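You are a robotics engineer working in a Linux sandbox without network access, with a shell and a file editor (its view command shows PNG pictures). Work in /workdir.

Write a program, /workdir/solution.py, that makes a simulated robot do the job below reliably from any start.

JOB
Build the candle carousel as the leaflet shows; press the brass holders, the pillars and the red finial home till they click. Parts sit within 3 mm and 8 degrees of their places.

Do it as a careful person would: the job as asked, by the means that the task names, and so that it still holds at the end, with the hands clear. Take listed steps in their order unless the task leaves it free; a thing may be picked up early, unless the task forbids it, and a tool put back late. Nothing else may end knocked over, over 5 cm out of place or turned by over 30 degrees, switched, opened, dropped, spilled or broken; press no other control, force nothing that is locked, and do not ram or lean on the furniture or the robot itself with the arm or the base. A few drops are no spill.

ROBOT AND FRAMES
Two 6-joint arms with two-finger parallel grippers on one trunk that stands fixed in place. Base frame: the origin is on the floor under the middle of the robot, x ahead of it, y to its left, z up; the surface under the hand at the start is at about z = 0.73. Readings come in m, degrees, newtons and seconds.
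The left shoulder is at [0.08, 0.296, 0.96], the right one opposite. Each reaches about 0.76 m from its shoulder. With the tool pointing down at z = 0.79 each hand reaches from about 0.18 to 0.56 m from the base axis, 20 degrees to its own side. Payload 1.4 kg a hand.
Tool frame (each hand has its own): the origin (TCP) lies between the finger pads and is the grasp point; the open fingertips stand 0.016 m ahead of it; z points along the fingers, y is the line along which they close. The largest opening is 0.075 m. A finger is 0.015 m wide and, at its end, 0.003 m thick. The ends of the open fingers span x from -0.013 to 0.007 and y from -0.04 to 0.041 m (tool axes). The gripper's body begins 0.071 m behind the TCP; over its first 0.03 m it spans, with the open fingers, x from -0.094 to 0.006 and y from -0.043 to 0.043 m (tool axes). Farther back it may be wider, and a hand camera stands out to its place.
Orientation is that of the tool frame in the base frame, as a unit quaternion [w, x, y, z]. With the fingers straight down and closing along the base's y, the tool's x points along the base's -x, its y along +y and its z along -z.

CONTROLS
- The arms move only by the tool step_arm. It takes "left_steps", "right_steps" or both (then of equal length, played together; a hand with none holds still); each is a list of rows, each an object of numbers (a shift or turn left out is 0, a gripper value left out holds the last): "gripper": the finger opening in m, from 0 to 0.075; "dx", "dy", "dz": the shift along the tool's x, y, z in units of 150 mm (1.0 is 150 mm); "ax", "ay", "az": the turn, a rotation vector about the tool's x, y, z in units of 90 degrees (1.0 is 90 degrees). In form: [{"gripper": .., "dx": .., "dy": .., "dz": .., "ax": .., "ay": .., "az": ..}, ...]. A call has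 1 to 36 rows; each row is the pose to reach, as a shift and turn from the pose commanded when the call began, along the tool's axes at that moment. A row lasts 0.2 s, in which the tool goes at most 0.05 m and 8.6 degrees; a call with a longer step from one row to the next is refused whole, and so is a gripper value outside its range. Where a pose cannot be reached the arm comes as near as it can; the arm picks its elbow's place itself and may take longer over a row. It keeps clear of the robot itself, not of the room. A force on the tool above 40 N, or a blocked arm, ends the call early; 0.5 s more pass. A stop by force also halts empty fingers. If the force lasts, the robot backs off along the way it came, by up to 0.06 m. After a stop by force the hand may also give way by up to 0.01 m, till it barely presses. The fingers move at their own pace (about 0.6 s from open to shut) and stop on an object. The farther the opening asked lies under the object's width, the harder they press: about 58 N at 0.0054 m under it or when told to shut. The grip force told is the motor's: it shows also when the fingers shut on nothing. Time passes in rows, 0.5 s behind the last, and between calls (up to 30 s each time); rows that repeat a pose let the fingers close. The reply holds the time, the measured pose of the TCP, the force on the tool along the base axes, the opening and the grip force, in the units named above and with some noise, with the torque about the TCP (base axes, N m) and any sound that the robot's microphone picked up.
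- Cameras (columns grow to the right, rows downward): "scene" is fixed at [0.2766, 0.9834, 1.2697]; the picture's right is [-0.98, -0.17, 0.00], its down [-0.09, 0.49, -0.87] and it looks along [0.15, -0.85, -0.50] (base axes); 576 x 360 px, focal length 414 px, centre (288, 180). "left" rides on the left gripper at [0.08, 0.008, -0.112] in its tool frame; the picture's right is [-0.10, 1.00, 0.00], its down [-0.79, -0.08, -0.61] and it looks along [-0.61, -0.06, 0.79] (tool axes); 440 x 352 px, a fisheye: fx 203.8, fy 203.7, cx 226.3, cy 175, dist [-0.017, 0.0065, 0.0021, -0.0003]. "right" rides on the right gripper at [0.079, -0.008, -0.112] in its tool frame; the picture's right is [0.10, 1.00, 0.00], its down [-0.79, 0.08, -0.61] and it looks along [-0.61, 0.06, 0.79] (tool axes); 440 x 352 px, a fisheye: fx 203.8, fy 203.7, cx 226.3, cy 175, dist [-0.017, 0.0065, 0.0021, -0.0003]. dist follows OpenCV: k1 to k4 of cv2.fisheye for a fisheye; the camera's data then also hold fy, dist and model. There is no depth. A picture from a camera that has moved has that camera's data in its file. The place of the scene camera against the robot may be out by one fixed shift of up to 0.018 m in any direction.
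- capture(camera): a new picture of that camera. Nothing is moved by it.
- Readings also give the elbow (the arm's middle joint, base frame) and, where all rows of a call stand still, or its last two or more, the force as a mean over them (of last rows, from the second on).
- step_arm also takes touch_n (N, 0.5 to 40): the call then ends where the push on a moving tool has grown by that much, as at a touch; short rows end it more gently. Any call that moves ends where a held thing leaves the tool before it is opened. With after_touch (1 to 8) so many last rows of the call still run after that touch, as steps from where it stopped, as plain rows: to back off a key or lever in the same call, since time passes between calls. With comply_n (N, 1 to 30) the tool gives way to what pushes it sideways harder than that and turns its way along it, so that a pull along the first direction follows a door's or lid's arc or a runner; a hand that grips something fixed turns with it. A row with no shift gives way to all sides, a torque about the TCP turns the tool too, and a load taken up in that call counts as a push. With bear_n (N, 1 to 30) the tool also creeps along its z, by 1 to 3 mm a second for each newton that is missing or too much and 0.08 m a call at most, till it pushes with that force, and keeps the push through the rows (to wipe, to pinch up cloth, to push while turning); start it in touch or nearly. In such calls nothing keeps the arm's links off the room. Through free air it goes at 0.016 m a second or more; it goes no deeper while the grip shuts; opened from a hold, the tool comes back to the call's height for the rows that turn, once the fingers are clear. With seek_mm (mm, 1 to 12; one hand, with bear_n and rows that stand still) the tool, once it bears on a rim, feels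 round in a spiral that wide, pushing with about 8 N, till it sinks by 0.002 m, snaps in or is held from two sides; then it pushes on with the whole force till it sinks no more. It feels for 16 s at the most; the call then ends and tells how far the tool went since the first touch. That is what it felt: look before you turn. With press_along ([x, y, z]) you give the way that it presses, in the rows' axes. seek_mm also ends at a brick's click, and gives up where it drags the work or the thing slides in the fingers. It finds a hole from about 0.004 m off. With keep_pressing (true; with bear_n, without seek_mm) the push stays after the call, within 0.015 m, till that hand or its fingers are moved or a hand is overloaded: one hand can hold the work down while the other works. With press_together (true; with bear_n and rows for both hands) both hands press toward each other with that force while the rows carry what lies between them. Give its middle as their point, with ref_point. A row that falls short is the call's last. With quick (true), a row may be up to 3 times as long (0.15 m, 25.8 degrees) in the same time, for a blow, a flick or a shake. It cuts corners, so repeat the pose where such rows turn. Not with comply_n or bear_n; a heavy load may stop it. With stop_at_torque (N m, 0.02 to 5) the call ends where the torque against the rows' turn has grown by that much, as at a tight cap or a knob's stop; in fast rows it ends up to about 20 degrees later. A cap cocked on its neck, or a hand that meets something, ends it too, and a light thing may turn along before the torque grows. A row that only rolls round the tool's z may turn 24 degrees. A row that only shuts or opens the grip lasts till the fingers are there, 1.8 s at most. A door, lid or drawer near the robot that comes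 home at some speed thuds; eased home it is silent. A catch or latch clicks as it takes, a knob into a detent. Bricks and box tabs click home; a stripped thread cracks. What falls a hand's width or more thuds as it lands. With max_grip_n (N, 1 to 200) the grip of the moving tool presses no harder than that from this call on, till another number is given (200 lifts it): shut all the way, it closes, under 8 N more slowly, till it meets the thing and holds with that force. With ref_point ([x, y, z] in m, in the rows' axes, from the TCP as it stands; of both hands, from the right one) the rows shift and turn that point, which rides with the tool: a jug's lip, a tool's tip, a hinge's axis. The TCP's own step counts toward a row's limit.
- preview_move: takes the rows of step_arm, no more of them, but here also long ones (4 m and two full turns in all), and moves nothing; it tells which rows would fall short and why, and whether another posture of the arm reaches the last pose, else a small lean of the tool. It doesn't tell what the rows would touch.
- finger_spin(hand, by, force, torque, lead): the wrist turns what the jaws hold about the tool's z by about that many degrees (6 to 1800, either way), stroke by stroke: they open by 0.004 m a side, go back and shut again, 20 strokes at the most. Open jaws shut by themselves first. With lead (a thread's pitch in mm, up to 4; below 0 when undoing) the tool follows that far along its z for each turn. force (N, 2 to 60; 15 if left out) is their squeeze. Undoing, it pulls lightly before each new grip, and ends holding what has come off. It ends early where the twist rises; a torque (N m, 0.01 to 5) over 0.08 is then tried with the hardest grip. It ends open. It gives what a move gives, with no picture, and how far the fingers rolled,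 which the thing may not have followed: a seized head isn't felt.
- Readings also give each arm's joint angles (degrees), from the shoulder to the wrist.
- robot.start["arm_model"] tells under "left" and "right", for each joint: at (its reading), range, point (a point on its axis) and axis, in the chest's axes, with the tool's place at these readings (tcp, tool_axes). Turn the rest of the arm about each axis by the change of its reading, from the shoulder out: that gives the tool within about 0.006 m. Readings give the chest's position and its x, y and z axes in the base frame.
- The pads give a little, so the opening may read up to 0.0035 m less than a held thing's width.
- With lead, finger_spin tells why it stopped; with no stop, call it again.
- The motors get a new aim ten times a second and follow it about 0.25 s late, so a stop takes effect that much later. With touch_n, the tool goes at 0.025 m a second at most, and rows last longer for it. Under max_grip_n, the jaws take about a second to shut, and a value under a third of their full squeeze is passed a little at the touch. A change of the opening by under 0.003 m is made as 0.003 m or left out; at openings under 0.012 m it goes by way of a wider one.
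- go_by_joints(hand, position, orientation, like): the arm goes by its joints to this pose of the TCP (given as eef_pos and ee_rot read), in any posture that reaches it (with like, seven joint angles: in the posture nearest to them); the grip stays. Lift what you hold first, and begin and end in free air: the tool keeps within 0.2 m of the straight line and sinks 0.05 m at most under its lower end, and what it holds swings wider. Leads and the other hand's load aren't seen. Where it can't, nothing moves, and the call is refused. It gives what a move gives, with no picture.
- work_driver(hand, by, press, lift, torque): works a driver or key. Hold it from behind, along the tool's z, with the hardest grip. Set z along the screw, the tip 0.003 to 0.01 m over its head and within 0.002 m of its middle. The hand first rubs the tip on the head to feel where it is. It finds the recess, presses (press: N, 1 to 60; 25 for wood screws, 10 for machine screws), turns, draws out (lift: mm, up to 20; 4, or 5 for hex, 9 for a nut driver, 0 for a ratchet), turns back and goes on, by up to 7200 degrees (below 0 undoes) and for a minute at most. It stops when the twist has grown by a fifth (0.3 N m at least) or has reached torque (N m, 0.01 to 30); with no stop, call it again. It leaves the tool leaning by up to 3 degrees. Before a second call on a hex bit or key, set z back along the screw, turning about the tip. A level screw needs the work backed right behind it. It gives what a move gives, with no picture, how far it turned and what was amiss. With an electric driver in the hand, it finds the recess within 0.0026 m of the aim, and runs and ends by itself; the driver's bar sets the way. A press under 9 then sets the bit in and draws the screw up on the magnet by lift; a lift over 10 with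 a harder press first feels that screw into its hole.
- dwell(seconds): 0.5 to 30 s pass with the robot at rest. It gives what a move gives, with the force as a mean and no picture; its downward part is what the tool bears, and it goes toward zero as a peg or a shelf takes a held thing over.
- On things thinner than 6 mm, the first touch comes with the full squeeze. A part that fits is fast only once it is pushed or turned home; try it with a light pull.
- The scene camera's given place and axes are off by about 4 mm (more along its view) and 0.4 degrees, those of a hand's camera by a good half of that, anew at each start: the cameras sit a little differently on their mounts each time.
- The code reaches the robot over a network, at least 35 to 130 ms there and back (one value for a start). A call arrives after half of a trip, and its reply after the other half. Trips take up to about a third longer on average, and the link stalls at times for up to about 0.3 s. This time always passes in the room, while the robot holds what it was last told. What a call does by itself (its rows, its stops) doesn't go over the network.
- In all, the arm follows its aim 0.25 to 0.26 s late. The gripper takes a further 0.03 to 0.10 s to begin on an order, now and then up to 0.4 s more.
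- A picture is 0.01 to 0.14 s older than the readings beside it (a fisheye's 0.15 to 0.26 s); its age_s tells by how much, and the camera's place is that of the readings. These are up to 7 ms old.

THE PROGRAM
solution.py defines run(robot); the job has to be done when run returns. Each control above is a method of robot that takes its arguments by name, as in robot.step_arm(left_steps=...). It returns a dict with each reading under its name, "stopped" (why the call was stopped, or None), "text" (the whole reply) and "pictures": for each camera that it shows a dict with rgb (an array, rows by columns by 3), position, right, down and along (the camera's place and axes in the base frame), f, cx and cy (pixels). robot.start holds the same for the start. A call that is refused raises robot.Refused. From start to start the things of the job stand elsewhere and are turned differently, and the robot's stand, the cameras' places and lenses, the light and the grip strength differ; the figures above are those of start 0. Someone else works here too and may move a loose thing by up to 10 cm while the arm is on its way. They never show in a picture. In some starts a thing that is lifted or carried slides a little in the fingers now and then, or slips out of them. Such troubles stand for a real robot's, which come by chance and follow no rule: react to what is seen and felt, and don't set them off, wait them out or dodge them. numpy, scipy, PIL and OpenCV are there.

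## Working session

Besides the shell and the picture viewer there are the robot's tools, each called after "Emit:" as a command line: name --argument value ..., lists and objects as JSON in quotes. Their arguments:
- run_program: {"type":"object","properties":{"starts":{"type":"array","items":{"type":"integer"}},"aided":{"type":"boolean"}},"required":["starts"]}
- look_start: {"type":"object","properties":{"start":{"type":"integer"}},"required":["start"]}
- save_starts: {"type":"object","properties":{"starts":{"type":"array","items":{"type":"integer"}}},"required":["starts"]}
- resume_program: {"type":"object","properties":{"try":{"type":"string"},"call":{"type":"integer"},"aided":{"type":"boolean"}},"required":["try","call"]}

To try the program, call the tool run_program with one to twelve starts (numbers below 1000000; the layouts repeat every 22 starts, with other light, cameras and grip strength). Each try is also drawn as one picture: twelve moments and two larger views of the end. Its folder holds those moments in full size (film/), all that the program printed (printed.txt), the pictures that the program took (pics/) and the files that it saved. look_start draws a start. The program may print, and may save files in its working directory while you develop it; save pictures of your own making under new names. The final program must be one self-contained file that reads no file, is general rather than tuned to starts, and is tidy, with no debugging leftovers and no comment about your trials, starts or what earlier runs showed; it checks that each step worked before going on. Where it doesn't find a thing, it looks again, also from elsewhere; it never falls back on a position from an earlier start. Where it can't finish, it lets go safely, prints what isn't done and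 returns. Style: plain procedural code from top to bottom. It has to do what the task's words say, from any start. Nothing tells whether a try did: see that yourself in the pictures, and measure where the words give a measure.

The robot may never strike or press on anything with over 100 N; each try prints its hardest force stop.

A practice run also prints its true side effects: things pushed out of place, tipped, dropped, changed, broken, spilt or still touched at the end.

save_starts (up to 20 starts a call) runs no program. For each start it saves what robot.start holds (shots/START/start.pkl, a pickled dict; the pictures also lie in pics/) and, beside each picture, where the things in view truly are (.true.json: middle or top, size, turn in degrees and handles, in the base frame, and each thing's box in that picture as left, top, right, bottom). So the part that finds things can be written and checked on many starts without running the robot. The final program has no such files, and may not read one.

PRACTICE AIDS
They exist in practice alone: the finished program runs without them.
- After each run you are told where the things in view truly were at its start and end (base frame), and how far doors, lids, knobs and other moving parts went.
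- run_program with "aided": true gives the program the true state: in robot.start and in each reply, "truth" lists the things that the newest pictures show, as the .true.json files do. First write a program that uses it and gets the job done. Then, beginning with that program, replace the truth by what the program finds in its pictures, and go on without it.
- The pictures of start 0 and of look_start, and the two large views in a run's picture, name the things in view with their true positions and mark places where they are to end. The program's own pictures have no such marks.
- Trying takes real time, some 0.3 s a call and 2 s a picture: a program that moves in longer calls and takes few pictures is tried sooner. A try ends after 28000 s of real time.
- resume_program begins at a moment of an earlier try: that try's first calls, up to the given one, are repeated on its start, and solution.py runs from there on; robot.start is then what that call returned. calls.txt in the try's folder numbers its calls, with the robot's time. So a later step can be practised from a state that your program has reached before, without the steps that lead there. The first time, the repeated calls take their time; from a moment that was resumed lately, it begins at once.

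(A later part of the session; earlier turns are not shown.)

```bash
cd /workdir && cat src/30*
```

```text
# ---------------------------------------------------------------- cameras

VISIBLE = ('seen', 'thin', 'backdrop')


def project(view, X, T=None):
    T = view['T'] if T is None else T
    Y = (X - T[:3, 3]) @ T[:3, :3]
    r = np.hypot(Y[..., 0], Y[..., 1]) + 1e-12
    t = np.arctan2(r, Y[..., 2])
    return Y[..., :2] * (t * np.polyval(view['lens'], t * t) / r)[..., None] * view['f'] + view['centre']


def rays(view, uv):
    xy = (np.asarray(uv, float) - view['centre']) / view['f']
    t = d = norm(xy) + 1e-12
    for _ in range(5):
        t = d / np.polyval(view['lens'], t * t)
    return np.concatenate([xy * (np.sin(t) / d)[..., None], np.cos(t)[..., None]], -1) @ view['T'][:3, :3].T


def lookup(image, uv):
    flat = uv.reshape(len(uv), -1, 2).astype(np.float32)
    return cv2.remap(image, flat, None, cv2.INTER_LINEAR, borderMode=cv2.BORDER_REPLICATE).reshape(uv.shape[:-1] + image.shape[2:])


def develop(picture):
    """A view: the picture with its lens, its log colours and the mask of its usable pixels."""
    image = np.ascontiguousarray(picture['rgb'][..., :3]).astype(np.float32)
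    log = np.log(cv2.GaussianBlur(image, (0, 0), .6) + 10)
    y, x = np.mgrid[:image.shape[0], :image.shape[1]]
    mask = (np.hypot(x - picture['cx'], y - picture['cy']) < 206) & (x > 4) & (x < image.shape[1] - 5) & (y > 4) & (y < 223)
    return dict(image=image, colours=np.dstack([log[..., 0] - log[..., 1], log[..., 1] - log[..., 2], log.mean(2)]),
                mask=mask.astype(np.uint8), f=np.array([picture['f'], picture['fy']]), centre=np.array([picture['cx'], picture['cy']]),
                lens=np.r_[picture['dist'][::-1], 1])


def hide(view, X, border):
    """Takes the hull of the points X out of the view's mask."""
    X = X[(X - view['T'][:3, 3]) @ view['T'][:3, 2] > .005]
    if len(X):
        hull = cv2.convexHull(project(view, X).round().astype(np.int32))
        cv2.fillConvexPoly(view['mask'], hull, 0)
        cv2.polylines(view['mask'], [hull], True, 0, 2 * border - 1)


# ---------------------------------------------------------------- the model's edges in a picture

def hit(body, eye, D):
    """Distance along the unit rays D at which they enter the body."""
    T, t = body['T'], np.full(len(D), np.inf)
    m = apply(T, body['middle']) - eye
    near = np.nonzero(m @ m - np.maximum(D @ m, 0) ** 2 < body['reach'] ** 2)[0]
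    if not len(near):
        return t
    e, d = (eye - T[:3, 3]) @ T[:3, :3], D[near] @ T[:3, :3]
    with np.errstate(all='ignore'):
        if 'size' in body:
            t0, t1 = (body['middle'] - body['size'] / 2 - e) / d, (body['middle'] + body['size'] / 2 - e) / d
            enter = np.minimum(t0, t1).max(1)
            t[near] = np.where((enter < np.maximum(t0, t1).min(1)) & (enter > 0), enter, np.inf)
            return t
        if 'corners' in body:
            s, C = -e[2] / d[:, 2], body['corners']
            inward = np.cross(UP, np.roll(C, -1, 0) - C)
            t[near] = np.where((s > 0) & ((e + s[:, None] * d) @ inward.T > (C * inward).sum(1)).all(1), s, np.inf)
            return t
        r0, z0 = body['profile'][:-1].T
        dr, dz = np.diff(body['profile'], axis=0).T
        dx, dy, dw = d.T[:, :, None]
        flat = np.abs(dz) < 1e-6
        k = dr / np.where(flat, 1, dz)
        q = r0 + k * (e[2] - z0)
        A, B, C = dx * dx + dy * dy - (k * dw) ** 2, e[0] * dx + e[1] * dy - q * k * dw, e[0] ** 2 + e[1] ** 2 - q * q
        s = np.where(flat, (z0 - e[2]) / dw, (-B - np.sign(dz) * np.sqrt(B * B - A * C)) / A)
        f = np.where(flat, (np.hypot(e[0] + s * dx, e[1] + s * dy) - r0) / dr, (e[2] + s * dw - z0) / dz)
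        t[near] = np.where((f >= 0) & (f <= 1) & (s > 0), s, np.inf).min(1)
    return t


def cast(scene, eye, D):
    t = np.stack([hit(body, eye, D) for body in scene])
    return t.min(0), np.where(np.isfinite(t.min(0)), t.argmin(0), -1)


def edge_rows(X, tangent, outward, kind):
    return np.column_stack([X, np.broadcast_to(tangent, X.shape), np.broadcast_to(outward, X.shape), np.broadcast_to(kind, len(X))])


def fractions(length, step, least=1):
    n = max(least, int(length / step))
    return (np.arange(n)[:, None] + .5) / n


def ring(radius, step):
    a = 2 * np.pi * fractions(2 * np.pi * radius, step, 10)[:, 0]
    return np.stack([np.cos(a), np.sin(a), 0 * a], 1), np.stack([-np.sin(a), np.cos(a), 0 * a], 1)


def block_outline(body, e, step):
    rows, axis, half = [np.zeros((0, 10))], np.eye(3), body['size'] / 2
    for i, j, k in ((0, 1, 2), (1, 2, 0), (2, 0, 1)):
        for a, b in ((1, 1), (1, -1), (-1, 1), (-1, -1)):
            p = body['middle'] + a * half[j] * axis[j] + b * half[k] * axis[k]
            faces = int(a * (e - p)[j] > 0) + int(b * (e - p)[k] > 0)
            if faces:
                along = 2 * fractions(2 * half[i], step * (2 if half[i] > .15 else 1)) - 1
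                rows.append(edge_rows(p + along * half[i] * axis[i], axis[i], a * axis[j] + b * axis[k], faces - 1))
    return rows


def lathe_outline(body, e, step):
    rows, P = [np.zeros((0, 10))], body['profile']
    d = np.diff(P, axis=0)
    N = unit(np.stack([d[:, 1], -d[:, 0]], 1))
    for i, (r, z) in enumerate(P[:-1]):
        if i and r > 0:
            U, tangent = ring(r, step)
            sight = np.stack([U @ e - r, np.full(len(U), e[2] - z)], 1)
            before, after, m = sight @ N[i - 1] > 0, sight @ N[i] > 0, N[i - 1] + N[i]
            rim = (before != after) & (d[i - 1, 0] * d[i, 1] > d[i - 1, 1] * d[i, 0])
            keep = rim | (before & after & (N[i - 1] @ N[i] < .5))
            rows.append(edge_rows(r * U + z * UP, tangent, m[0] * U + m[1] * UP, 1 - rim)[keep])
        if N[i, 0] > 1e-3 and norm(d[i]) > step / 2:
            cosine = (r - N[i, 1] * (e[2] - z) / N[i, 0]) / (np.hypot(e[0], e[1]) + 1e-9)
            S = P[i] + fractions(norm(d[i]), step) * d[i]
            for side in (-1, 1) if abs(cosine) < 1 else ():
                a = np.arctan2(e[1], e[0]) + side * np.arccos(cosine)
                U = np.array([np.cos(a), np.sin(a), 0])
                rows.append(edge_rows(S[:, :1] * U + S[:, 1:] * UP, unit(d[i, 0] * U + d[i, 1] * UP), N[i, 0] * U + N[i, 1] * UP, 0))
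    return rows


def plate_outline(body, e, step):
    C = body['corners']
    return [edge_rows(a + d * fractions(norm(d), 2 * step), unit(d), np.cross(d, UP), 0) for a, d in zip(C[:-1], np.diff(C, axis=0))]


def outline(body, eye, step):
    """Rows of place, tangent, outward direction and kind (0 silhouette, 1 crease, 2 hole) along a body's edges."""
    T = body['T']
    e = (eye - T[:3, 3]) @ T[:3, :3]
    rows = (block_outline if 'size' in body else lathe_outline if 'profile' in body else plate_outline)(body, e, step)
    for x, y, z, r in body['holes']:
        if (e[2] > z) == (z > 0):
            U, tangent = ring(r, min(step, .002))
            rows.append(edge_rows(r * U + [x, y, z], tangent, U, 2))
    rows = np.vstack(rows)
    return np.column_stack([apply(T, rows[:, :3]), rows[:, 3:6] @ T[:3, :3].T, rows[:, 6:9] @ T[:3, :3].T, rows[:, 9]])


def edges(view, scene, chosen, pixels=3.):
    """The visible edge points of the chosen bodies, with the colour step expected across each."""
    eye, rows = view['T'][:3, 3], []
    for i in chosen:
        found = outline(scene[i], eye, pixels * max(norm(apply(scene[i]['T'], scene[i]['middle']) - eye), .1) / view['f'][0])
        rows.append(np.column_stack([found, np.full(len(found), i)]))
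    rows = np.vstack(rows)
    u, v = np.clip(project(view, rows[:, :3]).round().astype(int), 0, np.array(view['mask'].shape[::-1]) - 1).T
    rows = rows[view['mask'][v, u] > 0]
    X, kind, body = rows[:, :3], rows[:, 9], rows[:, 10].astype(int)
    side = unit(np.cross(X - eye, rows[:, 3:6]))
    side *= np.where((side * rows[:, 6:9]).sum(1) < 0, -1, 1)[:, None]
    t, behind = cast(scene, eye, unit(unit(X - eye) + side * (kind == 0)[:, None] * .3 / view['f'][0]))
    colours = np.array([MATERIALS[b['colour']][:3] for b in scene] + [MATERIALS['room'][:3]], float)
    want = colours[behind] - colours[body]
    want[kind == 1], want[kind == 2] = 0, (0, 0, 2)
    keep = t > norm(X - eye) - .001
    return dict(X=X[keep], side=side[keep], want=want[keep], body=body[keep], kind=kind[keep])


def geometry(view, edge):
    """Each edge point's pixel, its normal in the picture, and the shift along that normal for a shift of the point."""
    X = edge['X']
    uv = project(view, X)
    J = (project(view, X[:, None] + 1e-5 * np.eye(3)) - uv[:, None]) / 1e-5
    normal = unit(np.einsum('ni,nij->nj', np.cross(edge['side'], unit(X - view['T'][:3, 3])), J)[:, ::-1] * [1, -1])
    gain = np.einsum('nij,nj->ni', J, normal)
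    sign = np.sign((gain * edge['side']).sum(1))[:, None]
    return uv, normal * sign, gain * sign


def likeness(step, want):
    """How much a colour step looks like the expected one, from 0 to 1."""
    want, step = want * [1, 1, .35], step * [1, 1, .5]
    size, plain = norm(want), .6 * norm(step)
    s = np.where(size > .2, np.maximum((step * want).sum(-1) / (size + 1e-6), .35 * plain), plain)
    return s * s / (s * s + .07 ** 2 + (.15 * size) ** 2)


def search(view, edge, sigma):
    """For each edge point: the offset in pixels of the picture's best edge along the normal, its quality, and the gain."""
    if not len(edge['X']):
        return np.zeros(0), np.zeros(0), np.zeros((0, 3))
    uv, normal, gain = geometry(view, edge)
    n = 2 * int(np.ceil(2.5 * sigma) + 3)
    d = np.arange(-n, n + 1) / 2
    P, beside = uv[:, None] + d[:, None] * normal[:, None], .8 * (normal[:, ::-1] * [1, -1])[:, None]
    F = (lookup(view['colours'], P + beside) + lookup(view['colours'], P - beside)) / 2
    C = lookup(view['image'], P + beside) + lookup(view['image'], P - beside) + lookup(view['image'], P)
    G = norm(C[:, 4:] - C[:, :-4] + C[:, 3:-1] - C[:, 1:-3])
    peak = np.pad((G[:, 1:-1] >= G[:, :-2]) & (G[:, 1:-1] > G[:, 2:]), ((0, 0), (1, 1)))
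    quality = likeness(F[:, 4:] - F[:, :-4], edge['want'][:, None]) * peak * (lookup(view['mask'], P[:, 2:-2]) > 0)
    k = np.clip((quality * np.exp(-.5 * (d[2:-2] / sigma) ** 2)).argmax(1), 1, len(d) - 6)
    i = np.arange(len(k))
    a, b, c = G[i, k - 1], G[i, k], G[i, k + 1]
    return d[k + 2] + .5 * np.clip(.5 * (a - c) / (a - 2 * b + c - 1e-6), -.5, .5), quality[i, k], gain


def twist(gain, X, T):
    return np.hstack([gain, np.cross(X - T[:3, 3], gain)])


def solve(J, d, quality, sigma, prior, offset):
    """The robust step x that explains the edge offsets d = J x, and its covariance; the estimate is `offset` from its prior."""
    x = np.zeros(len(prior))
    for _ in range(4):
        w = quality / (1 + ((d - J @ x) / (.4 * sigma)) ** 2) / sigma ** 2
        cov = np.linalg.inv(J.T @ (w[:, None] * J) + prior)
        x = cov @ (J.T @ (w * d) - prior @ offset)
    return x, cov


def scatter(pairs, cov, pivot=None):
    """Tries many moves drawn from cov, of the camera or else of the edges about a pivot; returns the best."""
    cases, root = [], np.linalg.cholesky(cov)
    for view, edge in pairs:
        use = RNG.permutation(np.nonzero(norm(edge['want'] * [1, 1, .35]) > .2)[0])[:300]
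        if len(use):
            uv, normal, _ = geometry(view, edge)
            X, T = edge['X'][use], view['T'] if pivot is None else pivot
            flow = np.stack([project(view, X + 1e-5 * (x[:3] + np.cross(x[3:], X - T[:3, 3]))) - uv[use] for x in np.eye(6)]) / 1e-5
            cases.append((view, uv[use], normal[use], edge['want'][use], root.T @ flow.reshape(6, -1) * (-1 if pivot is None else 1)))
    z = np.vstack([np.zeros(6), RNG.standard_normal((2000, 6))])
    for gap, shrink in ((4, .35), (3, .18), (2, .08), (1.5, 0)) if cases else ():
        scores = []
        for view, uv, normal, want, flow in cases:
            F, P = cv2.GaussianBlur(view['colours'], (0, 0), gap / 2), uv + (z @ flow).reshape(len(z), -1, 2)
            scores.append(np.where(lookup(view['mask'], P) > 0, likeness(lookup(F, P + gap * normal) - lookup(F, P - gap * normal), want), .3))
        best = z[np.argsort(.002 * (z * z).sum(1) - np.hstack(scores).mean(1))[:16]]
        z = np.vstack([best, np.repeat(best, 25, 0) + shrink * RNG.standard_normal((400, 6))])
    return root @ z[0]


def locate(view, cov, base_cov):
    """Refines the camera's pose against the kit and what is built, and with it the pose of the loose base."""
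    start, base = view['T'], where('base')
    prior = np.linalg.inv(np.block([[cov, np.zeros((6, 6))], [np.zeros((6, 6)), base_cov]]))
    scene = bodies(VISIBLE)
    chosen = [i for i, b in enumerate(scene) if b['role'] != 'backdrop' and 'kit' in b['names']]
    if np.trace(cov[3:, 3:]) > np.radians(.5) ** 2:
        view['T'] = moved(start, scatter([(view, edges(view, scene, chosen, 4))], 2 * cov))
    for sigma in (3, 1.5, 1):
        edge = edges(view, scene, chosen)
        d, quality, gain = search(view, edge, sigma)
        on_base = np.array(['base' in b['names'] for b in scene])[edge['body'], None]
        J = np.hstack([-twist(gain, edge['X'], view['T']), twist(gain, edge['X'], where('base')) * on_base])
        x, left = solve(J, d, quality, sigma, prior, np.r_[change(start, view['T']), change(base, where('base'))])
        view['T'] = moved(view['T'], x[:6])
        put('base', moved(where('base'), x[6:]))
        scene = bodies(VISIBLE)
    view['cov'], view['fit'] = left[:6, :6], np.sum(quality * (np.abs(d - J @ x) < 1)) / (len(d) + 20)


def fit(free, views, wide=False):
    """Refines the poses of things together; `free` tells the covariance of each, and may also name the hand of a fresh view.
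    Returns the share of the first thing's edges that were found."""
    cameras = {view['hand']: view for view in views if view['hand'] in free}
    start = {key: cameras[key]['T'] if key in cameras else WORLD[key]['T'] for key in free}
    prior, first = np.linalg.inv(block_diag(*free.values())), next(iter(free))
    for sigma in (None, 2.5, 1.5, 1, 1)[0 if wide else 1:]:
        scene, now = bodies(VISIBLE), {key: cameras[key]['T'] if key in cameras else where(key) for key in free}
        chosen = [i for i, b in enumerate(scene) if set(b['names']) & set(free if sigma else [first])]
        pairs = [(view, edges(view, scene, chosen, 2)) for view in views]
        if sigma is None:
            put(first, moved(now[first], scatter(pairs, free[first], now[first])))
            continue
        rows = []
        for view, edge in pairs:
            d, quality, gain = search(view, edge, sigma)
            rides = [np.array([key in b['names'] for b in scene])[edge['body']] - 1. * (key == view['hand']) for key in free]
            own = np.array([b['names'][0] == first for b in scene])[edge['body']] & (edge['kind'] != 1)
            rows.append((d, quality * np.where(edge['kind'] == 1, .3, 1), own, np.hstack([twist(gain, edge['X'], now[key]) * r[:, None] for key, r in zip(free, rides)])))
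        d, quality, own, J = [np.concatenate(a) for a in zip(*rows)]
        offset = [change(start[key] if key in cameras else now[key] @ inv(WORLD[key]['T']) @ start[key], now[key]) for key in free]
        x, _ = solve(J, d, quality, sigma, prior, np.concatenate(offset))
        for key, step in sorted(zip(free, x.reshape(-1, 6)), key=lambda item: -len(family(item[0]))):
            if key in cameras:
                cameras[key]['T'] = moved(now[key], step)
                follow(key, cameras[key])
            else:
                put(key, moved(now[key], step))
    return np.sum((quality * (np.abs(d - J @ x) < 1))[own]) / (own.sum() + 3)
```

```bash
cd /workdir && cat src/40* src/50*
```

```text
# ---------------------------------------------------------------- room to move

# height along the tool, x of the finger's far edge and its thickness (mm)
FINGER = [(14.5, -6, 3), (10, -10.5, 4.5), (4, -14, 6), (-3, -19.5, 7.2), (-11, -25, 9.4), (-20, -31, 12), (-31, -41, 16), (-45, -55, 20), (-59, -94, 24)]
WRIST = np.array([(x, y, -81, 12) for x in (-84, -62, -42, -22, 0) for y in (-34, -12, 12, 34)] + [(-44, 0, z, 33) for z in (-110, -135, -160, -185)]
                 + [(-88, 0, -166, 35), (89, 0, -124, 26)] + [(x, 0, -126, 11) for x in (-5, 10, 25, 40, 55)]) / 1000
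TRUNK = [block('room', (400, 850, 76), (-45, 0, 775)), lathe('room', disc(50, 0, 700), (0, 0, 850))]
TRUNK += [lathe('room', disc(40, 0, 130), (60, y, 850)) for y in (-300, 300)]


def hand_balls(opening):
    """Rows of x, y, z, radius that fill the hand, in the tool's frame."""
    finger = [(x, side * (opening * 500 + thick / 2), z, thick / 2) for z, far, thick in FINGER for side in (-1, 1)
              for x in np.linspace(far + thick / 2, 7 - thick / 2, 4 + (z < -50))]
    return np.vstack([np.array(finger) / 1000, WRIST])


def load_balls(kind):
    """Balls that fill a part, in its own frame."""
    balls = []
    for body in SHAPES[kind]:
        if 'size' in body:
            balls += [(0, y, .005, .012) for y in np.linspace(-.07, .07, 9)]
        for r, low, high in body.get('solids', ()):
            if r > .016:
                t = (high - low) / 2
                balls += [(x, y, low + t, t) for x, y, _ in ring(r - t, .015)[0] * (r - t)]
            else:
                balls += [(0, 0, z, r) for z in low + (high - low) * fractions(high - low, max(r, .008))[:, 0]]
    return np.array(balls)


def arm_balls(hand, Q, balls):
    """The centres and radii of the balls of hand and arm at the joint angles Q."""
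    frames = chain(hand, Q)
    joints = [T[..., None, :3, 3] for T in frames]
    links = [joints[a] + (joints[a + 1] - joints[a]) * np.linspace(start, 1, n)[:, None] for a, start, n in ((1, .4, 4), (2, .15, 7))]
    centres = np.concatenate([apply(frames[-1], balls[:, :3])] + links, -2)
    return centres, np.r_[balls[:, 3], np.full(11, .04)]


def distance(body, X):
    Y = (X - body['T'][:3, 3]) @ body['T'][:3, :3]
    if 'size' in body:
        d = np.abs(Y - body['middle']) - body['size'] / 2
        return norm(np.maximum(d, 0)) + np.minimum(d.max(-1), 0)
    r, low, high = np.array(body['solids']).T
    a, b = np.hypot(Y[:, 0], Y[:, 1])[:, None] - r, np.abs(Y[:, 2:] - (low + high) / 2) - (high - low) / 2
    return (np.hypot(np.maximum(a, 0), np.maximum(b, 0)) + np.minimum(np.maximum(a, b), 0)).min(1)


def gaps(hand, Q, balls, scene, allowance, cap):
    if not len(Q):
        return np.zeros(0)
    X, radius = arm_balls(hand, Q, balls)
    radius = radius + allowance * np.r_[np.clip(norm(balls[:, :3]) / .1 - .2, 0, 1), np.ones(11)]
    n, gap = len(radius), np.full(X.shape[0] * X.shape[1], cap)
    X, radius = X.reshape(-1, 3), np.tile(radius, len(Q))
    squares, lowest = (X * X).sum(1), X[:, 2] - radius - cap
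    for body in scene:
        middle = apply(body['T'], body['middle'])
        top = middle[2] + (np.abs(body['T'][2, :3]) @ body['size'] / 2 if 'size' in body else body['reach'])
        near = np.nonzero((squares - 2 * X @ middle + middle @ middle < (body['reach'] + radius + cap) ** 2) & (lowest < top))[0]
        if len(near):
            gap[near] = np.minimum(gap[near], distance(body, X[near]) - radius[near])
    return gap.reshape(-1, n).min(1)


def trunk(hand):
    return [dict(body, T=pose(ARM[hand]['error'][6:9]) @ body['T']) for body in TRUNK]


def room(hand, Q, balls, scene, allowance=0., cap=.05):
    """The least gap, up to cap, between arm and scene at each of the joint angles Q; balls far from the fingertips count as larger.
    The robot keeps its own distance from its trunk, and does so by its readings."""
    found = []
    for part in np.array_split(Q, len(Q) // 1000 + 1):
        gap, near = gaps(hand, part, balls, scene, allowance, cap), forward(hand, part)[:, 0, 3] < .35
        read = part[near] - ARM[hand]['true'] + ARM[hand]['q']
        gap[near] = np.minimum(gap[near], gaps(hand, read, balls, trunk(hand), 0, cap + .01) - .01)
        found.append(gap)
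    return np.concatenate(found)


def arm_bodies(hand, q, opening):
    """An arm at the joint angles q, as an obstacle for the other."""
    T, wide = forward(hand, q), opening * 1000
    X, radius = arm_balls(hand, q, WRIST)
    found = [dict(lathe('room', disc(1000 * r + 10, -1000 * r - 10, 1000 * r + 10)), T=pose(x)) for x, r in zip(X, radius) if r > .02]
    boxes = [((120, max(wide + 66, 100), 60), (-.043, 0, -.1)), ((62, wide + 44, 60), (-.019, 0, -.04)), ((110, 36, 36), (.03, 0, -.144))]
    return found + [dict(block('room', size), T=T @ pose(at)) for size, at in boxes]


def obstacles(hand, without=(), other_arm=True):
    """All that this hand may run into."""
    scene = bodies(('seen', 'backdrop', 'solid'), (hand,) + tuple(without)) + trunk(hand)
    other = ARM[OTHER[hand]]
    return scene + (arm_bodies(OTHER[hand], other['true'], other['opening']) if other_arm else [])


def own_balls(hand):
    """The balls of the hand as it is, with what it carries."""
    balls = [hand_balls(ARM[hand]['opening'])]
    for name, thing in WORLD.items():
        if thing['parent'] == hand:
            load = load_balls(thing['kind'])
            balls.append(np.column_stack([apply(thing['T'], load[:, :3]), load[:, 3]]))
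    return np.vstack(balls)


def travel(a, b):
    """Roughly how far the hand goes between two sets of joint angles."""
    return norm((a - b) * [.5, .5, .4, .25, .18, .12])


def between(a, b, step):
    return np.linspace(a, b, int(np.ceil(travel(a, b) / step)) + 1)[1:] if travel(a, b) > 1e-9 else b[None]


def route(hand, goal, margin=.025):
    """Waypoints of a free path from the arm's place to the joint angles `goal`, or None."""
    start, balls, scene = ARM[hand]['true'], own_balls(hand), obstacles(hand)
    ends = room(hand, np.array([start, goal]), balls, scene)
    if ends[1] < .004:
        return None

    def free(a, b):
        Q = between(a, b, .012)
        need = np.minimum(ends[0] - .003 + .15 * travel(Q, start), ends[1] - .003 + .15 * travel(Q, goal))
        good = room(hand, Q, balls, scene) >= np.minimum(need, margin)
        return Q[:len(Q) if good.all() else good.argmin()], good.all()

    def shortened(path):
        short = [start]
        while len(path) > 1:
            path = path[next(i for i in range(len(path) - 1, 0, -1) if i == 1 or free(path[0], path[i])[1]):]
            short.append(path[0])
        return short[1:]

    if free(start, goal)[1]:
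        return [goal]
    for lift in (.03, .06, .1, .15):
        for back in (0, .6):
            path = [start, *inverse(hand, pose(lift * np.array([-back, 0, 1])) @ forward(hand, np.array([start, goal]))), goal]
            if leeway(np.array(path[1:3])).min() > 2 and all(free(a, b)[1] for a, b in zip(path[:-1], path[1:])):
                return shortened(path)
    trees = [[[start]], [[goal]]]
    for attempt in range(200):
        target = start + (goal - start) * RNG.random() + RNG.standard_normal(6) * min(.15 + .01 * attempt, .7) - [0, .2, .05, 0, 0, 0]
        target, tips = np.clip(target, LOW, HIGH), {}
        for side in (attempt % 2, 1 - attempt % 2):
            branch = min(trees[side], key=lambda path: travel(path[-1], target))
            Q, reached = free(branch[-1], target)
            if not len(Q):
                break
            target, tips[side] = Q[-1], branch + [Q[-1]]
            trees[side].append(tips[side])
        if len(tips) == 2 and reached:
            return shortened(tips[0] + tips[1][-2::-1])
    return None


# ---------------------------------------------------------------- what the arms read, and where they truly are

WIDE = .075
BACKLASH = np.radians([.35, 0, 0, 0, 0, 0])
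DRIFT = spread(1.1, .25)
STIFFNESS = np.array([80, 80, 80, 10, 10, 10])
MOUNT = {'left': pose((.0795, .0077, -.1121), turn(np.radians([-28.45, -31.36, 91.76]))),
         'right': pose((.0795, -.0077, -.1121), turn(np.radians([-30.58, -27.72, 81.08])))}
# the outline of a fingertip as its camera sees it (mm, y from the finger's inner face)
TIP = np.array([(-31.1, 0, -21.4), (-21.1, 0, -5.4), (-14.2, 0, 3.7), (-8.2, .4, 13.7), (4.8, .8, 18.6), (4.8, 3.8, 16.7),
                (4.8, 5.4, 7.7), (4.8, 7.2, -3.3), (4.8, 11.2, -17.3)]) / 1000


def read_joints(reply, hand):
    """The joint readings, sharpened by the finer reading of the tool's pose."""
    a, s = np.radians(reply[hand + '_joint angles']), -SIDE[hand]
    q = np.array([s * a[0], a[1], a[3], a[4], s * (a[5] - np.pi / 2), s * a[6]])
    read = pose(reply[hand + '_eef_pos'] + ARM[hand]['error'][6:9], Rotation.from_quat(np.roll(reply[hand + '_ee_rot'], -1)).as_matrix())
    weight = np.repeat([1e4, 1.2e3], 3)
    J = np.vstack([jacobian(hand, q, read[:3, 3]) * weight[:, None], np.eye(6) / 6e-4])
    return q + np.linalg.lstsq(J, np.r_[change(forward(hand, q), read) * weight, np.zeros(6)], rcond=None)[0]


def wake(robot):
    """An arm's error has 20 terms: 6 joint offsets, the shoulder's shift (3) and lean (2), 3 for sag and 6 local ones."""
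    WORLD.clear()
    for hand in SIDE:
        sizes = np.r_[np.radians([2, 1.2, 1.2, 2.5, 2.5, 2.5]), .014, .014, .005, .008, .008, .04, .03, .1, np.sqrt(np.diag(DRIFT))]
        arm = ARM[hand] = dict(error=np.zeros(20), cov=np.diag(sizes ** 2), slack=np.zeros(6), mount=MOUNT[hand], mount_cov=spread(2.5, .001),
                               lag=np.radians([.35, 1.4, 1, 1.2, .7, .5]), sag=np.zeros(6), kick=np.radians([1.05, 2.8, 2, 2.05, 1.6, 1.2]), still=True)
        arm['q'] = arm['aim'] = read_joints(robot.start, hand)
    note(robot.start)
    resume(robot)


def error_gain(hand, q, point):
    """How the pose of a point that rides on the tool depends on the terms of the arm's error."""
    T, J, eye = forward(hand, q), jacobian(hand, q, point), np.eye(3)
    sag = J * jacobian(hand, q, apply(T, (-.03, 0, -.12)))[2]
    lean = np.vstack([np.cross(eye, point - shoulder(hand)).T, eye])
    local = np.vstack([np.cross(eye, point - T[:3, 3]).T, eye])
    return np.hstack([J, np.eye(6, 3), lean[:, :2], sag[:, 1:4], np.eye(6, 3), local])


def reckon(hand):
    arm = ARM[hand]
    q = arm['q'] + arm['slack'] + arm['error'][:6]
    T = forward(hand, q)
    arm['T'] = moved(T, error_gain(hand, q, T[:3, 3])[:, 9:] @ arm['error'][9:])
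    arm['true'] = inverse(hand, arm['T'])


def note(reply):
    """Takes in a reply. What is known of an arm's local error fades as the arm moves on."""
    for hand, arm in ARM.items():
        q = read_joints(reply, hand)
        keep = np.exp(-max(travel(q, arm['q']) - .0005, 0) / .2)
        fade = np.r_[np.ones(14), np.full(6, keep)]
        arm['error'], arm['cov'] = arm['error'] * fade, arm['cov'] * np.outer(fade, fade)
        arm['cov'][14:, 14:] += (1 - keep ** 2) * DRIFT
        arm['slack'] = np.clip(arm['slack'] - (q - arm['q']), -BACKLASH / 2, BACKLASH / 2)
        arm.update(q=q, opening=reply[hand + '_opening'], force=np.array(reply[hand + '_wrist_force']), angles=list(reply[hand + '_joint angles']))
        reckon(hand)
    return reply


def follow(hand, view):
    """Sets the hand to where its fresh view was taken from."""
    ARM[hand]['error'][14:] += change(where(hand), view['T'] @ inv(ARM[hand]['mount']))
    reckon(hand)


def learn(hand, H, expected, view):
    """Updates the arm's error from a camera pose that was expected and then measured."""
    arm = ARM[hand]
    S = H @ arm['cov'] @ H.T
    gain = arm['cov'] @ H.T @ np.linalg.inv(S)
    arm['error'] = arm['error'] + gain @ change(expected, view['T'])
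    arm['cov'] = arm['cov'] - gain @ (S - view['cov']) @ gain.T
    reckon(hand)
    follow(hand, view)


def calibrate(hand, view):
    """Finds the camera's place on its hand from the outline of the empty fingers."""
    arm, rows = ARM[hand], []
    for side in (-1, 1):
        P = (TIP + [0, arm['opening'] / 2, 0]) * [1, side, 1]
        rows += [np.r_[a + f * (b - a), (a - b) * side] for a, b in zip(P[:-1], P[1:]) for f in (.125, .375, .625, .875)]
    X, tangent = np.split(np.array(rows), 2, 1)
    bare = dict(view, T=arm['mount'])
    for sigma in (4, 2, 1):
        edge = dict(X=X, side=unit(np.cross(X - bare['T'][:3, 3], tangent)), want=np.tile([0, 0, 1.2], (len(X), 1)))
        d, quality, gain = search(bare, edge, sigma)
        x, cov = solve(-twist(gain, X, bare['T']), d, quality, sigma, np.linalg.inv(arm['mount_cov']), change(arm['mount'], bare['T']))
        bare['T'] = moved(bare['T'], x)
    arm['mount'], arm['mount_cov'] = bare['T'], cov + spread(.4, .001)


def hide_hand(view, hand, border):
    T, half = where(hand), ARM[hand]['opening'] / 2
    for side in (-1, 1):
        levels = [[(x, side * (half + y / 1000), z / 1000) for x in (far / 1000, .007) for y in (0, thick)] for z, far, thick in [(16, -4, 3)] + FINGER + [(-75, -94, 26)]]
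        for a, b in zip(levels[:-1], levels[1:]):
            hide(view, apply(T, a + b), border)


def hide_arm(view, hand):
    X, radius = arm_balls(hand, ARM[hand]['true'], WRIST)
    for x, r in zip(X, radius):
        across = np.linalg.svd((x - view['T'][:3, 3])[None])[2][1:]
        if norm(x - view['T'][:3, 3]) > 1.5 * r:
            hide(view, x + (r + .004) * ring(1, 1)[0][:, :2] @ across, 2)


def hide_trunk(view, hand):
    height, width = view['mask'].shape
    y, x = np.mgrid[2:height:4, 2:width:4]
    index = cast(trunk(hand), view['T'][:3, 3], rays(view, np.column_stack([x.ravel(), y.ravel()])))[1]
    view['mask'][cv2.resize(cv2.dilate(np.uint8(index >= 0).reshape(x.shape), np.ones((3, 3))), (width, height)) > 0] = 0


def shoot(robot, hand, bare=False):
    """A picture from where the hand is believed to be, with the robot masked out."""
    if not ARM[hand]['still'] or not ARM[OTHER[hand]]['still']:
        note(robot.dwell(seconds=.5))
        for arm in ARM.values():
            arm['still'] = True
    view = develop(robot.capture(camera=hand)['pictures'][hand])
    if bare:
        calibrate(hand, view)
    view['T'], view['hand'] = where(hand) @ ARM[hand]['mount'], hand
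    hide_hand(view, hand, 2)
    hide_hand(view, OTHER[hand], 1)
    hide_arm(view, OTHER[hand])
    hide_trunk(view, hand)
    return view


def place_view(hand, view, touched=False):
    """Locates a view's camera against the kit; this also corrects the arm's error. After a touch, arm and base may have given way."""
    arm, expected = ARM[hand], view['T']
    H = error_gain(hand, arm['true'], expected[:3, 3])
    arm['cov'][14:, 14:] += spread(2, .5) if touched else spread(.3, .08)
    base = where('base')
    locate(view, H @ arm['cov'] @ H.T, spread((2, 2, .01), (.01, .01, 1)) if touched else spread((.1, .1, .01), (.01, .01, .05)))
    if view['fit'] > .25:
        learn(hand, H, expected, view)
    else:
        view['T'], view['cov'] = expected, H @ arm['cov'] @ H.T
        put('base', base)
    return view


def look(robot, hand, bare=False, touched=False):
    return place_view(hand, shoot(robot, hand, bare), touched)


# ---------------------------------------------------------------- moving

def rows(hand, Q, opening=None):
    steps = inv(forward(hand, ARM[hand]['aim'])) @ forward(hand, Q)
    turns = rotvec(steps[:, :3, :3])
    for i in range(1, len(turns)):
        turns[i] = min(turns[i], turns[i] - 2 * np.pi * unit(turns[i]), key=lambda v: norm(v - turns[i - 1]))
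    values = np.hstack([steps[:, :3, 3] / .15, turns / (np.pi / 2)])
    grip = {} if opening is None else {'gripper': float(opening)}
    return {hand + '_steps': [dict(zip(('dx', 'dy', 'dz', 'ax', 'ay', 'az'), row), **grip) for row in values.tolist()]}


def allowed(robot, hand, Q):
    """Whether the robot would let the arm follow these true joint angles."""
    Q = Q[np.unique(np.linspace(0, len(Q) - 1, 30).round().astype(int))] - (ARM[hand]['true'] - ARM[hand]['q'])
    try:
        text = robot.preview_move(**rows(hand, np.clip(Q, LOW, HIGH)))['text']
        if 'fall short' in text or leeway(Q[-1]) <= 0: say('   preview', D(Q[-1]).round(), len(Q), text[:200])  #D
        return leeway(Q[-1]) > 0 and 'fall short' not in text
    except robot.Refused:
        return False


def resume(robot):
    """Sets the aims of both arms to where they are; at the start and after a stop they are not known."""
    for hand, arm in ARM.items():
        arm['aim'], arm['still'] = arm['q'], False
        T = forward(hand, arm['aim'])
        try:
            reply = note(robot.go_by_joints(hand=hand, position=(T[:3, 3] - arm['error'][6:9]).tolist(), like=arm['angles'],
                                            orientation=np.roll(Rotation.from_matrix(T[:3, :3]).as_quat(), 1).tolist()))
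            heard(hand, reply)  #D
        except robot.Refused as refusal:
            say('resume refused', refusal)  #D
            continue
        if reply['stopped']:
            arm['aim'] = arm['q']


def command(robot, hand, Q, opening=None, **options):
    """Sends rows of motor aims; returns the last reply."""
    arm, Q = ARM[hand], np.clip(Q, LOW, HIGH)
    steps = inv(forward(hand, np.vstack([arm['aim'], Q[:-1]]))) @ forward(hand, Q)
    counts = np.maximum(norm(steps[:, :3, 3]) / .13, norm(rotvec(steps[:, :3, :3])) / .41).astype(int) + 1
    Q = np.vstack([np.linspace(a, b, n + 1)[1:] for a, b, n in zip([arm['aim'], *Q], Q, counts)])
    while True:
        turned = norm(rotvec((inv(forward(hand, arm['aim'])) @ forward(hand, Q[:36]))[:, :3, :3]))
        count = max(np.cumprod(turned < 2.3).sum(), 1)
        before = dict(arm)  #D
        reply = note(robot.step_arm(**rows(hand, Q[:count], opening), quick=True, **options))
        record(hand, before, Q[:count], reply)  #D
        arm['aim'], arm['still'], Q = Q[count - 1], False, Q[count:]
        heard(hand, reply)  #D
        if reply['stopped'] or 'out of reach' in reply['text']:
            resume(robot)
            return dict(reply, stopped=reply['stopped'] or 'out of reach')
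        if not len(Q):
            return reply


def drive(robot, hand, Q, opening=None):
    """Follows true joint angles row by row. Each aim leads by the joint's friction, which is learned on the way."""
    arm = ARM[hand]
    Q = np.asarray(Q) - (arm['true'] - arm['q'] - arm['slack'])
    steps = np.diff(np.vstack([arm['q'] + arm['slack'], Q]), axis=0)
    way = np.clip(steps / np.radians(.08), -1, 1)
    Q = Q + way * BACKLASH / 2
    reply = command(robot, hand, Q + way * arm['lag'] + arm['sag'], opening)
    if not reply['stopped']:
        short = np.clip(Q[-1] - arm['q'], -.015, .015) * (np.abs(way[-2:].sum(0)) == 2)
        arm['lag'] = np.clip(arm['lag'] + .2 * short * way[-1], 0, .06)
        arm['sag'] = arm['sag'] + .2 * short
    return reply


def ease(Q, step=.035):
    """Rows along the waypoints Q that start and end gently."""
    s = np.r_[0, np.cumsum(np.maximum(travel(Q[1:], Q[:-1]), np.abs(np.diff(Q, axis=0)).sum(1) * .12) + 1e-9)]
    f = np.linspace(0, 1, int(np.ceil(1.4 * s[-1] / step)) + 3)[1:]
    f = f - .8 * np.sin(2 * np.pi * f) / (2 * np.pi)
    return np.stack([np.interp(f * s[-1], s, column) for column in Q.T], 1)


def go(robot, hand, T, opening=None):
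    """Takes the hand to a pose along a free path; tells whether there was one."""
    goal = inverse(hand, T)
    for margin in (.03, .045, .018, .01) if leeway(goal) > -1 else ():
        path = route(hand, goal, margin)
        Q = path and ease(np.array([ARM[hand]['true']] + path))
        if path and allowed(robot, hand, Q):
            return not drive(robot, hand, Q, opening)['stopped']
    say('no way for', hand, T[:3, 3], 'leeway %.0f' % leeway(goal), 'gaps', room(hand, np.array([ARM[hand]['true'], goal]), own_balls(hand), obstacles(hand)) * 1000)  #D
    return False


def straight(hand, T0, T1, n):
    x = change(T0, T1)
    return inverse(hand, np.array([moved(T0, f * x) for f in np.linspace(0, 1, n + 1)[1:]]))


def glide(robot, hand, T, step=.008, opening=None):
    """Moves the hand along a straight line."""
    Q = straight(hand, where(hand), T, 10)
    return drive(robot, hand, ease(np.vstack([ARM[hand]['true'], Q]), step), opening)


def grip(robot, hand, opening, force=200):
    arm = ARM[hand]
    return command(robot, hand, [arm['q'] + arm['sag']] * (5 if force > 50 else 9), opening, max_grip_n=force)


def nudge(robot, hand, dq):
    """A small step of some joints. A short pulse frees a joint from its friction for a moment; its size is learned."""
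    arm, gain = ARM[hand], np.array([.5, .5, .5, .38, .32, .5])
    q, way = arm['q'], np.sign(dq)
    dq = dq + (arm['slack'] + way * BACKLASH / 2) * np.abs(way)
    small = np.abs(dq) < np.radians([.7, .5, .5, .9, .7, .7])
    rest, lead = q + arm['sag'], dq + way * arm['lag']
    pulse = np.where(small, way * arm['kick'] + dq / gain, lead + .5 * way * arm['lag'])
    reply = command(robot, hand, [rest, rest + pulse, rest + np.where(small, dq, lead)])
    short = (q + dq - arm['q']) * way * small
    arm['kick'] = arm['kick'] + np.clip(.5 * short / gain + np.radians(.15) * (short > .8 * np.abs(dq)), -.008, .008)
    return reply


def settle(robot, hand, point, target, tolerance, tries=6):
    """Nudges a point of the tool to a target until it is within the tolerance along x, y and z; tells whether it is."""
    for attempt in range(tries + 1):
        at = apply(where(hand), point)
        miss = (target - at) / tolerance
        if norm(miss) < 1 or attempt == tries:
            return norm(miss) < 1
        J, options = jacobian(hand, ARM[hand]['true'], at), []
        J = np.vstack([J[:3] / np.reshape(tolerance, (-1, 1)), J[3:] / np.radians(3)])
        for joints in ([3], [4], [0], [3, 4], [0, 3], [1, 3, 4], [0, 1, 3], [2, 4], [1, 2, 4], [0, 1, 2]):
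            dq = np.zeros(6)
            dq[joints] = np.linalg.lstsq(J[:, joints], np.r_[miss, 0, 0, 0], rcond=None)[0]
            doubt = (np.radians([.05, .15, .15, .05, .04, .05]) + .15 * np.abs(dq)) * (dq != 0)
            options.append((norm(J @ dq - np.r_[miss, 0, 0, 0]) ** 2 + .5 * np.sum((J * doubt) ** 2), dq))
        nudge(robot, hand, min(options, key=lambda option: option[0])[1])
```

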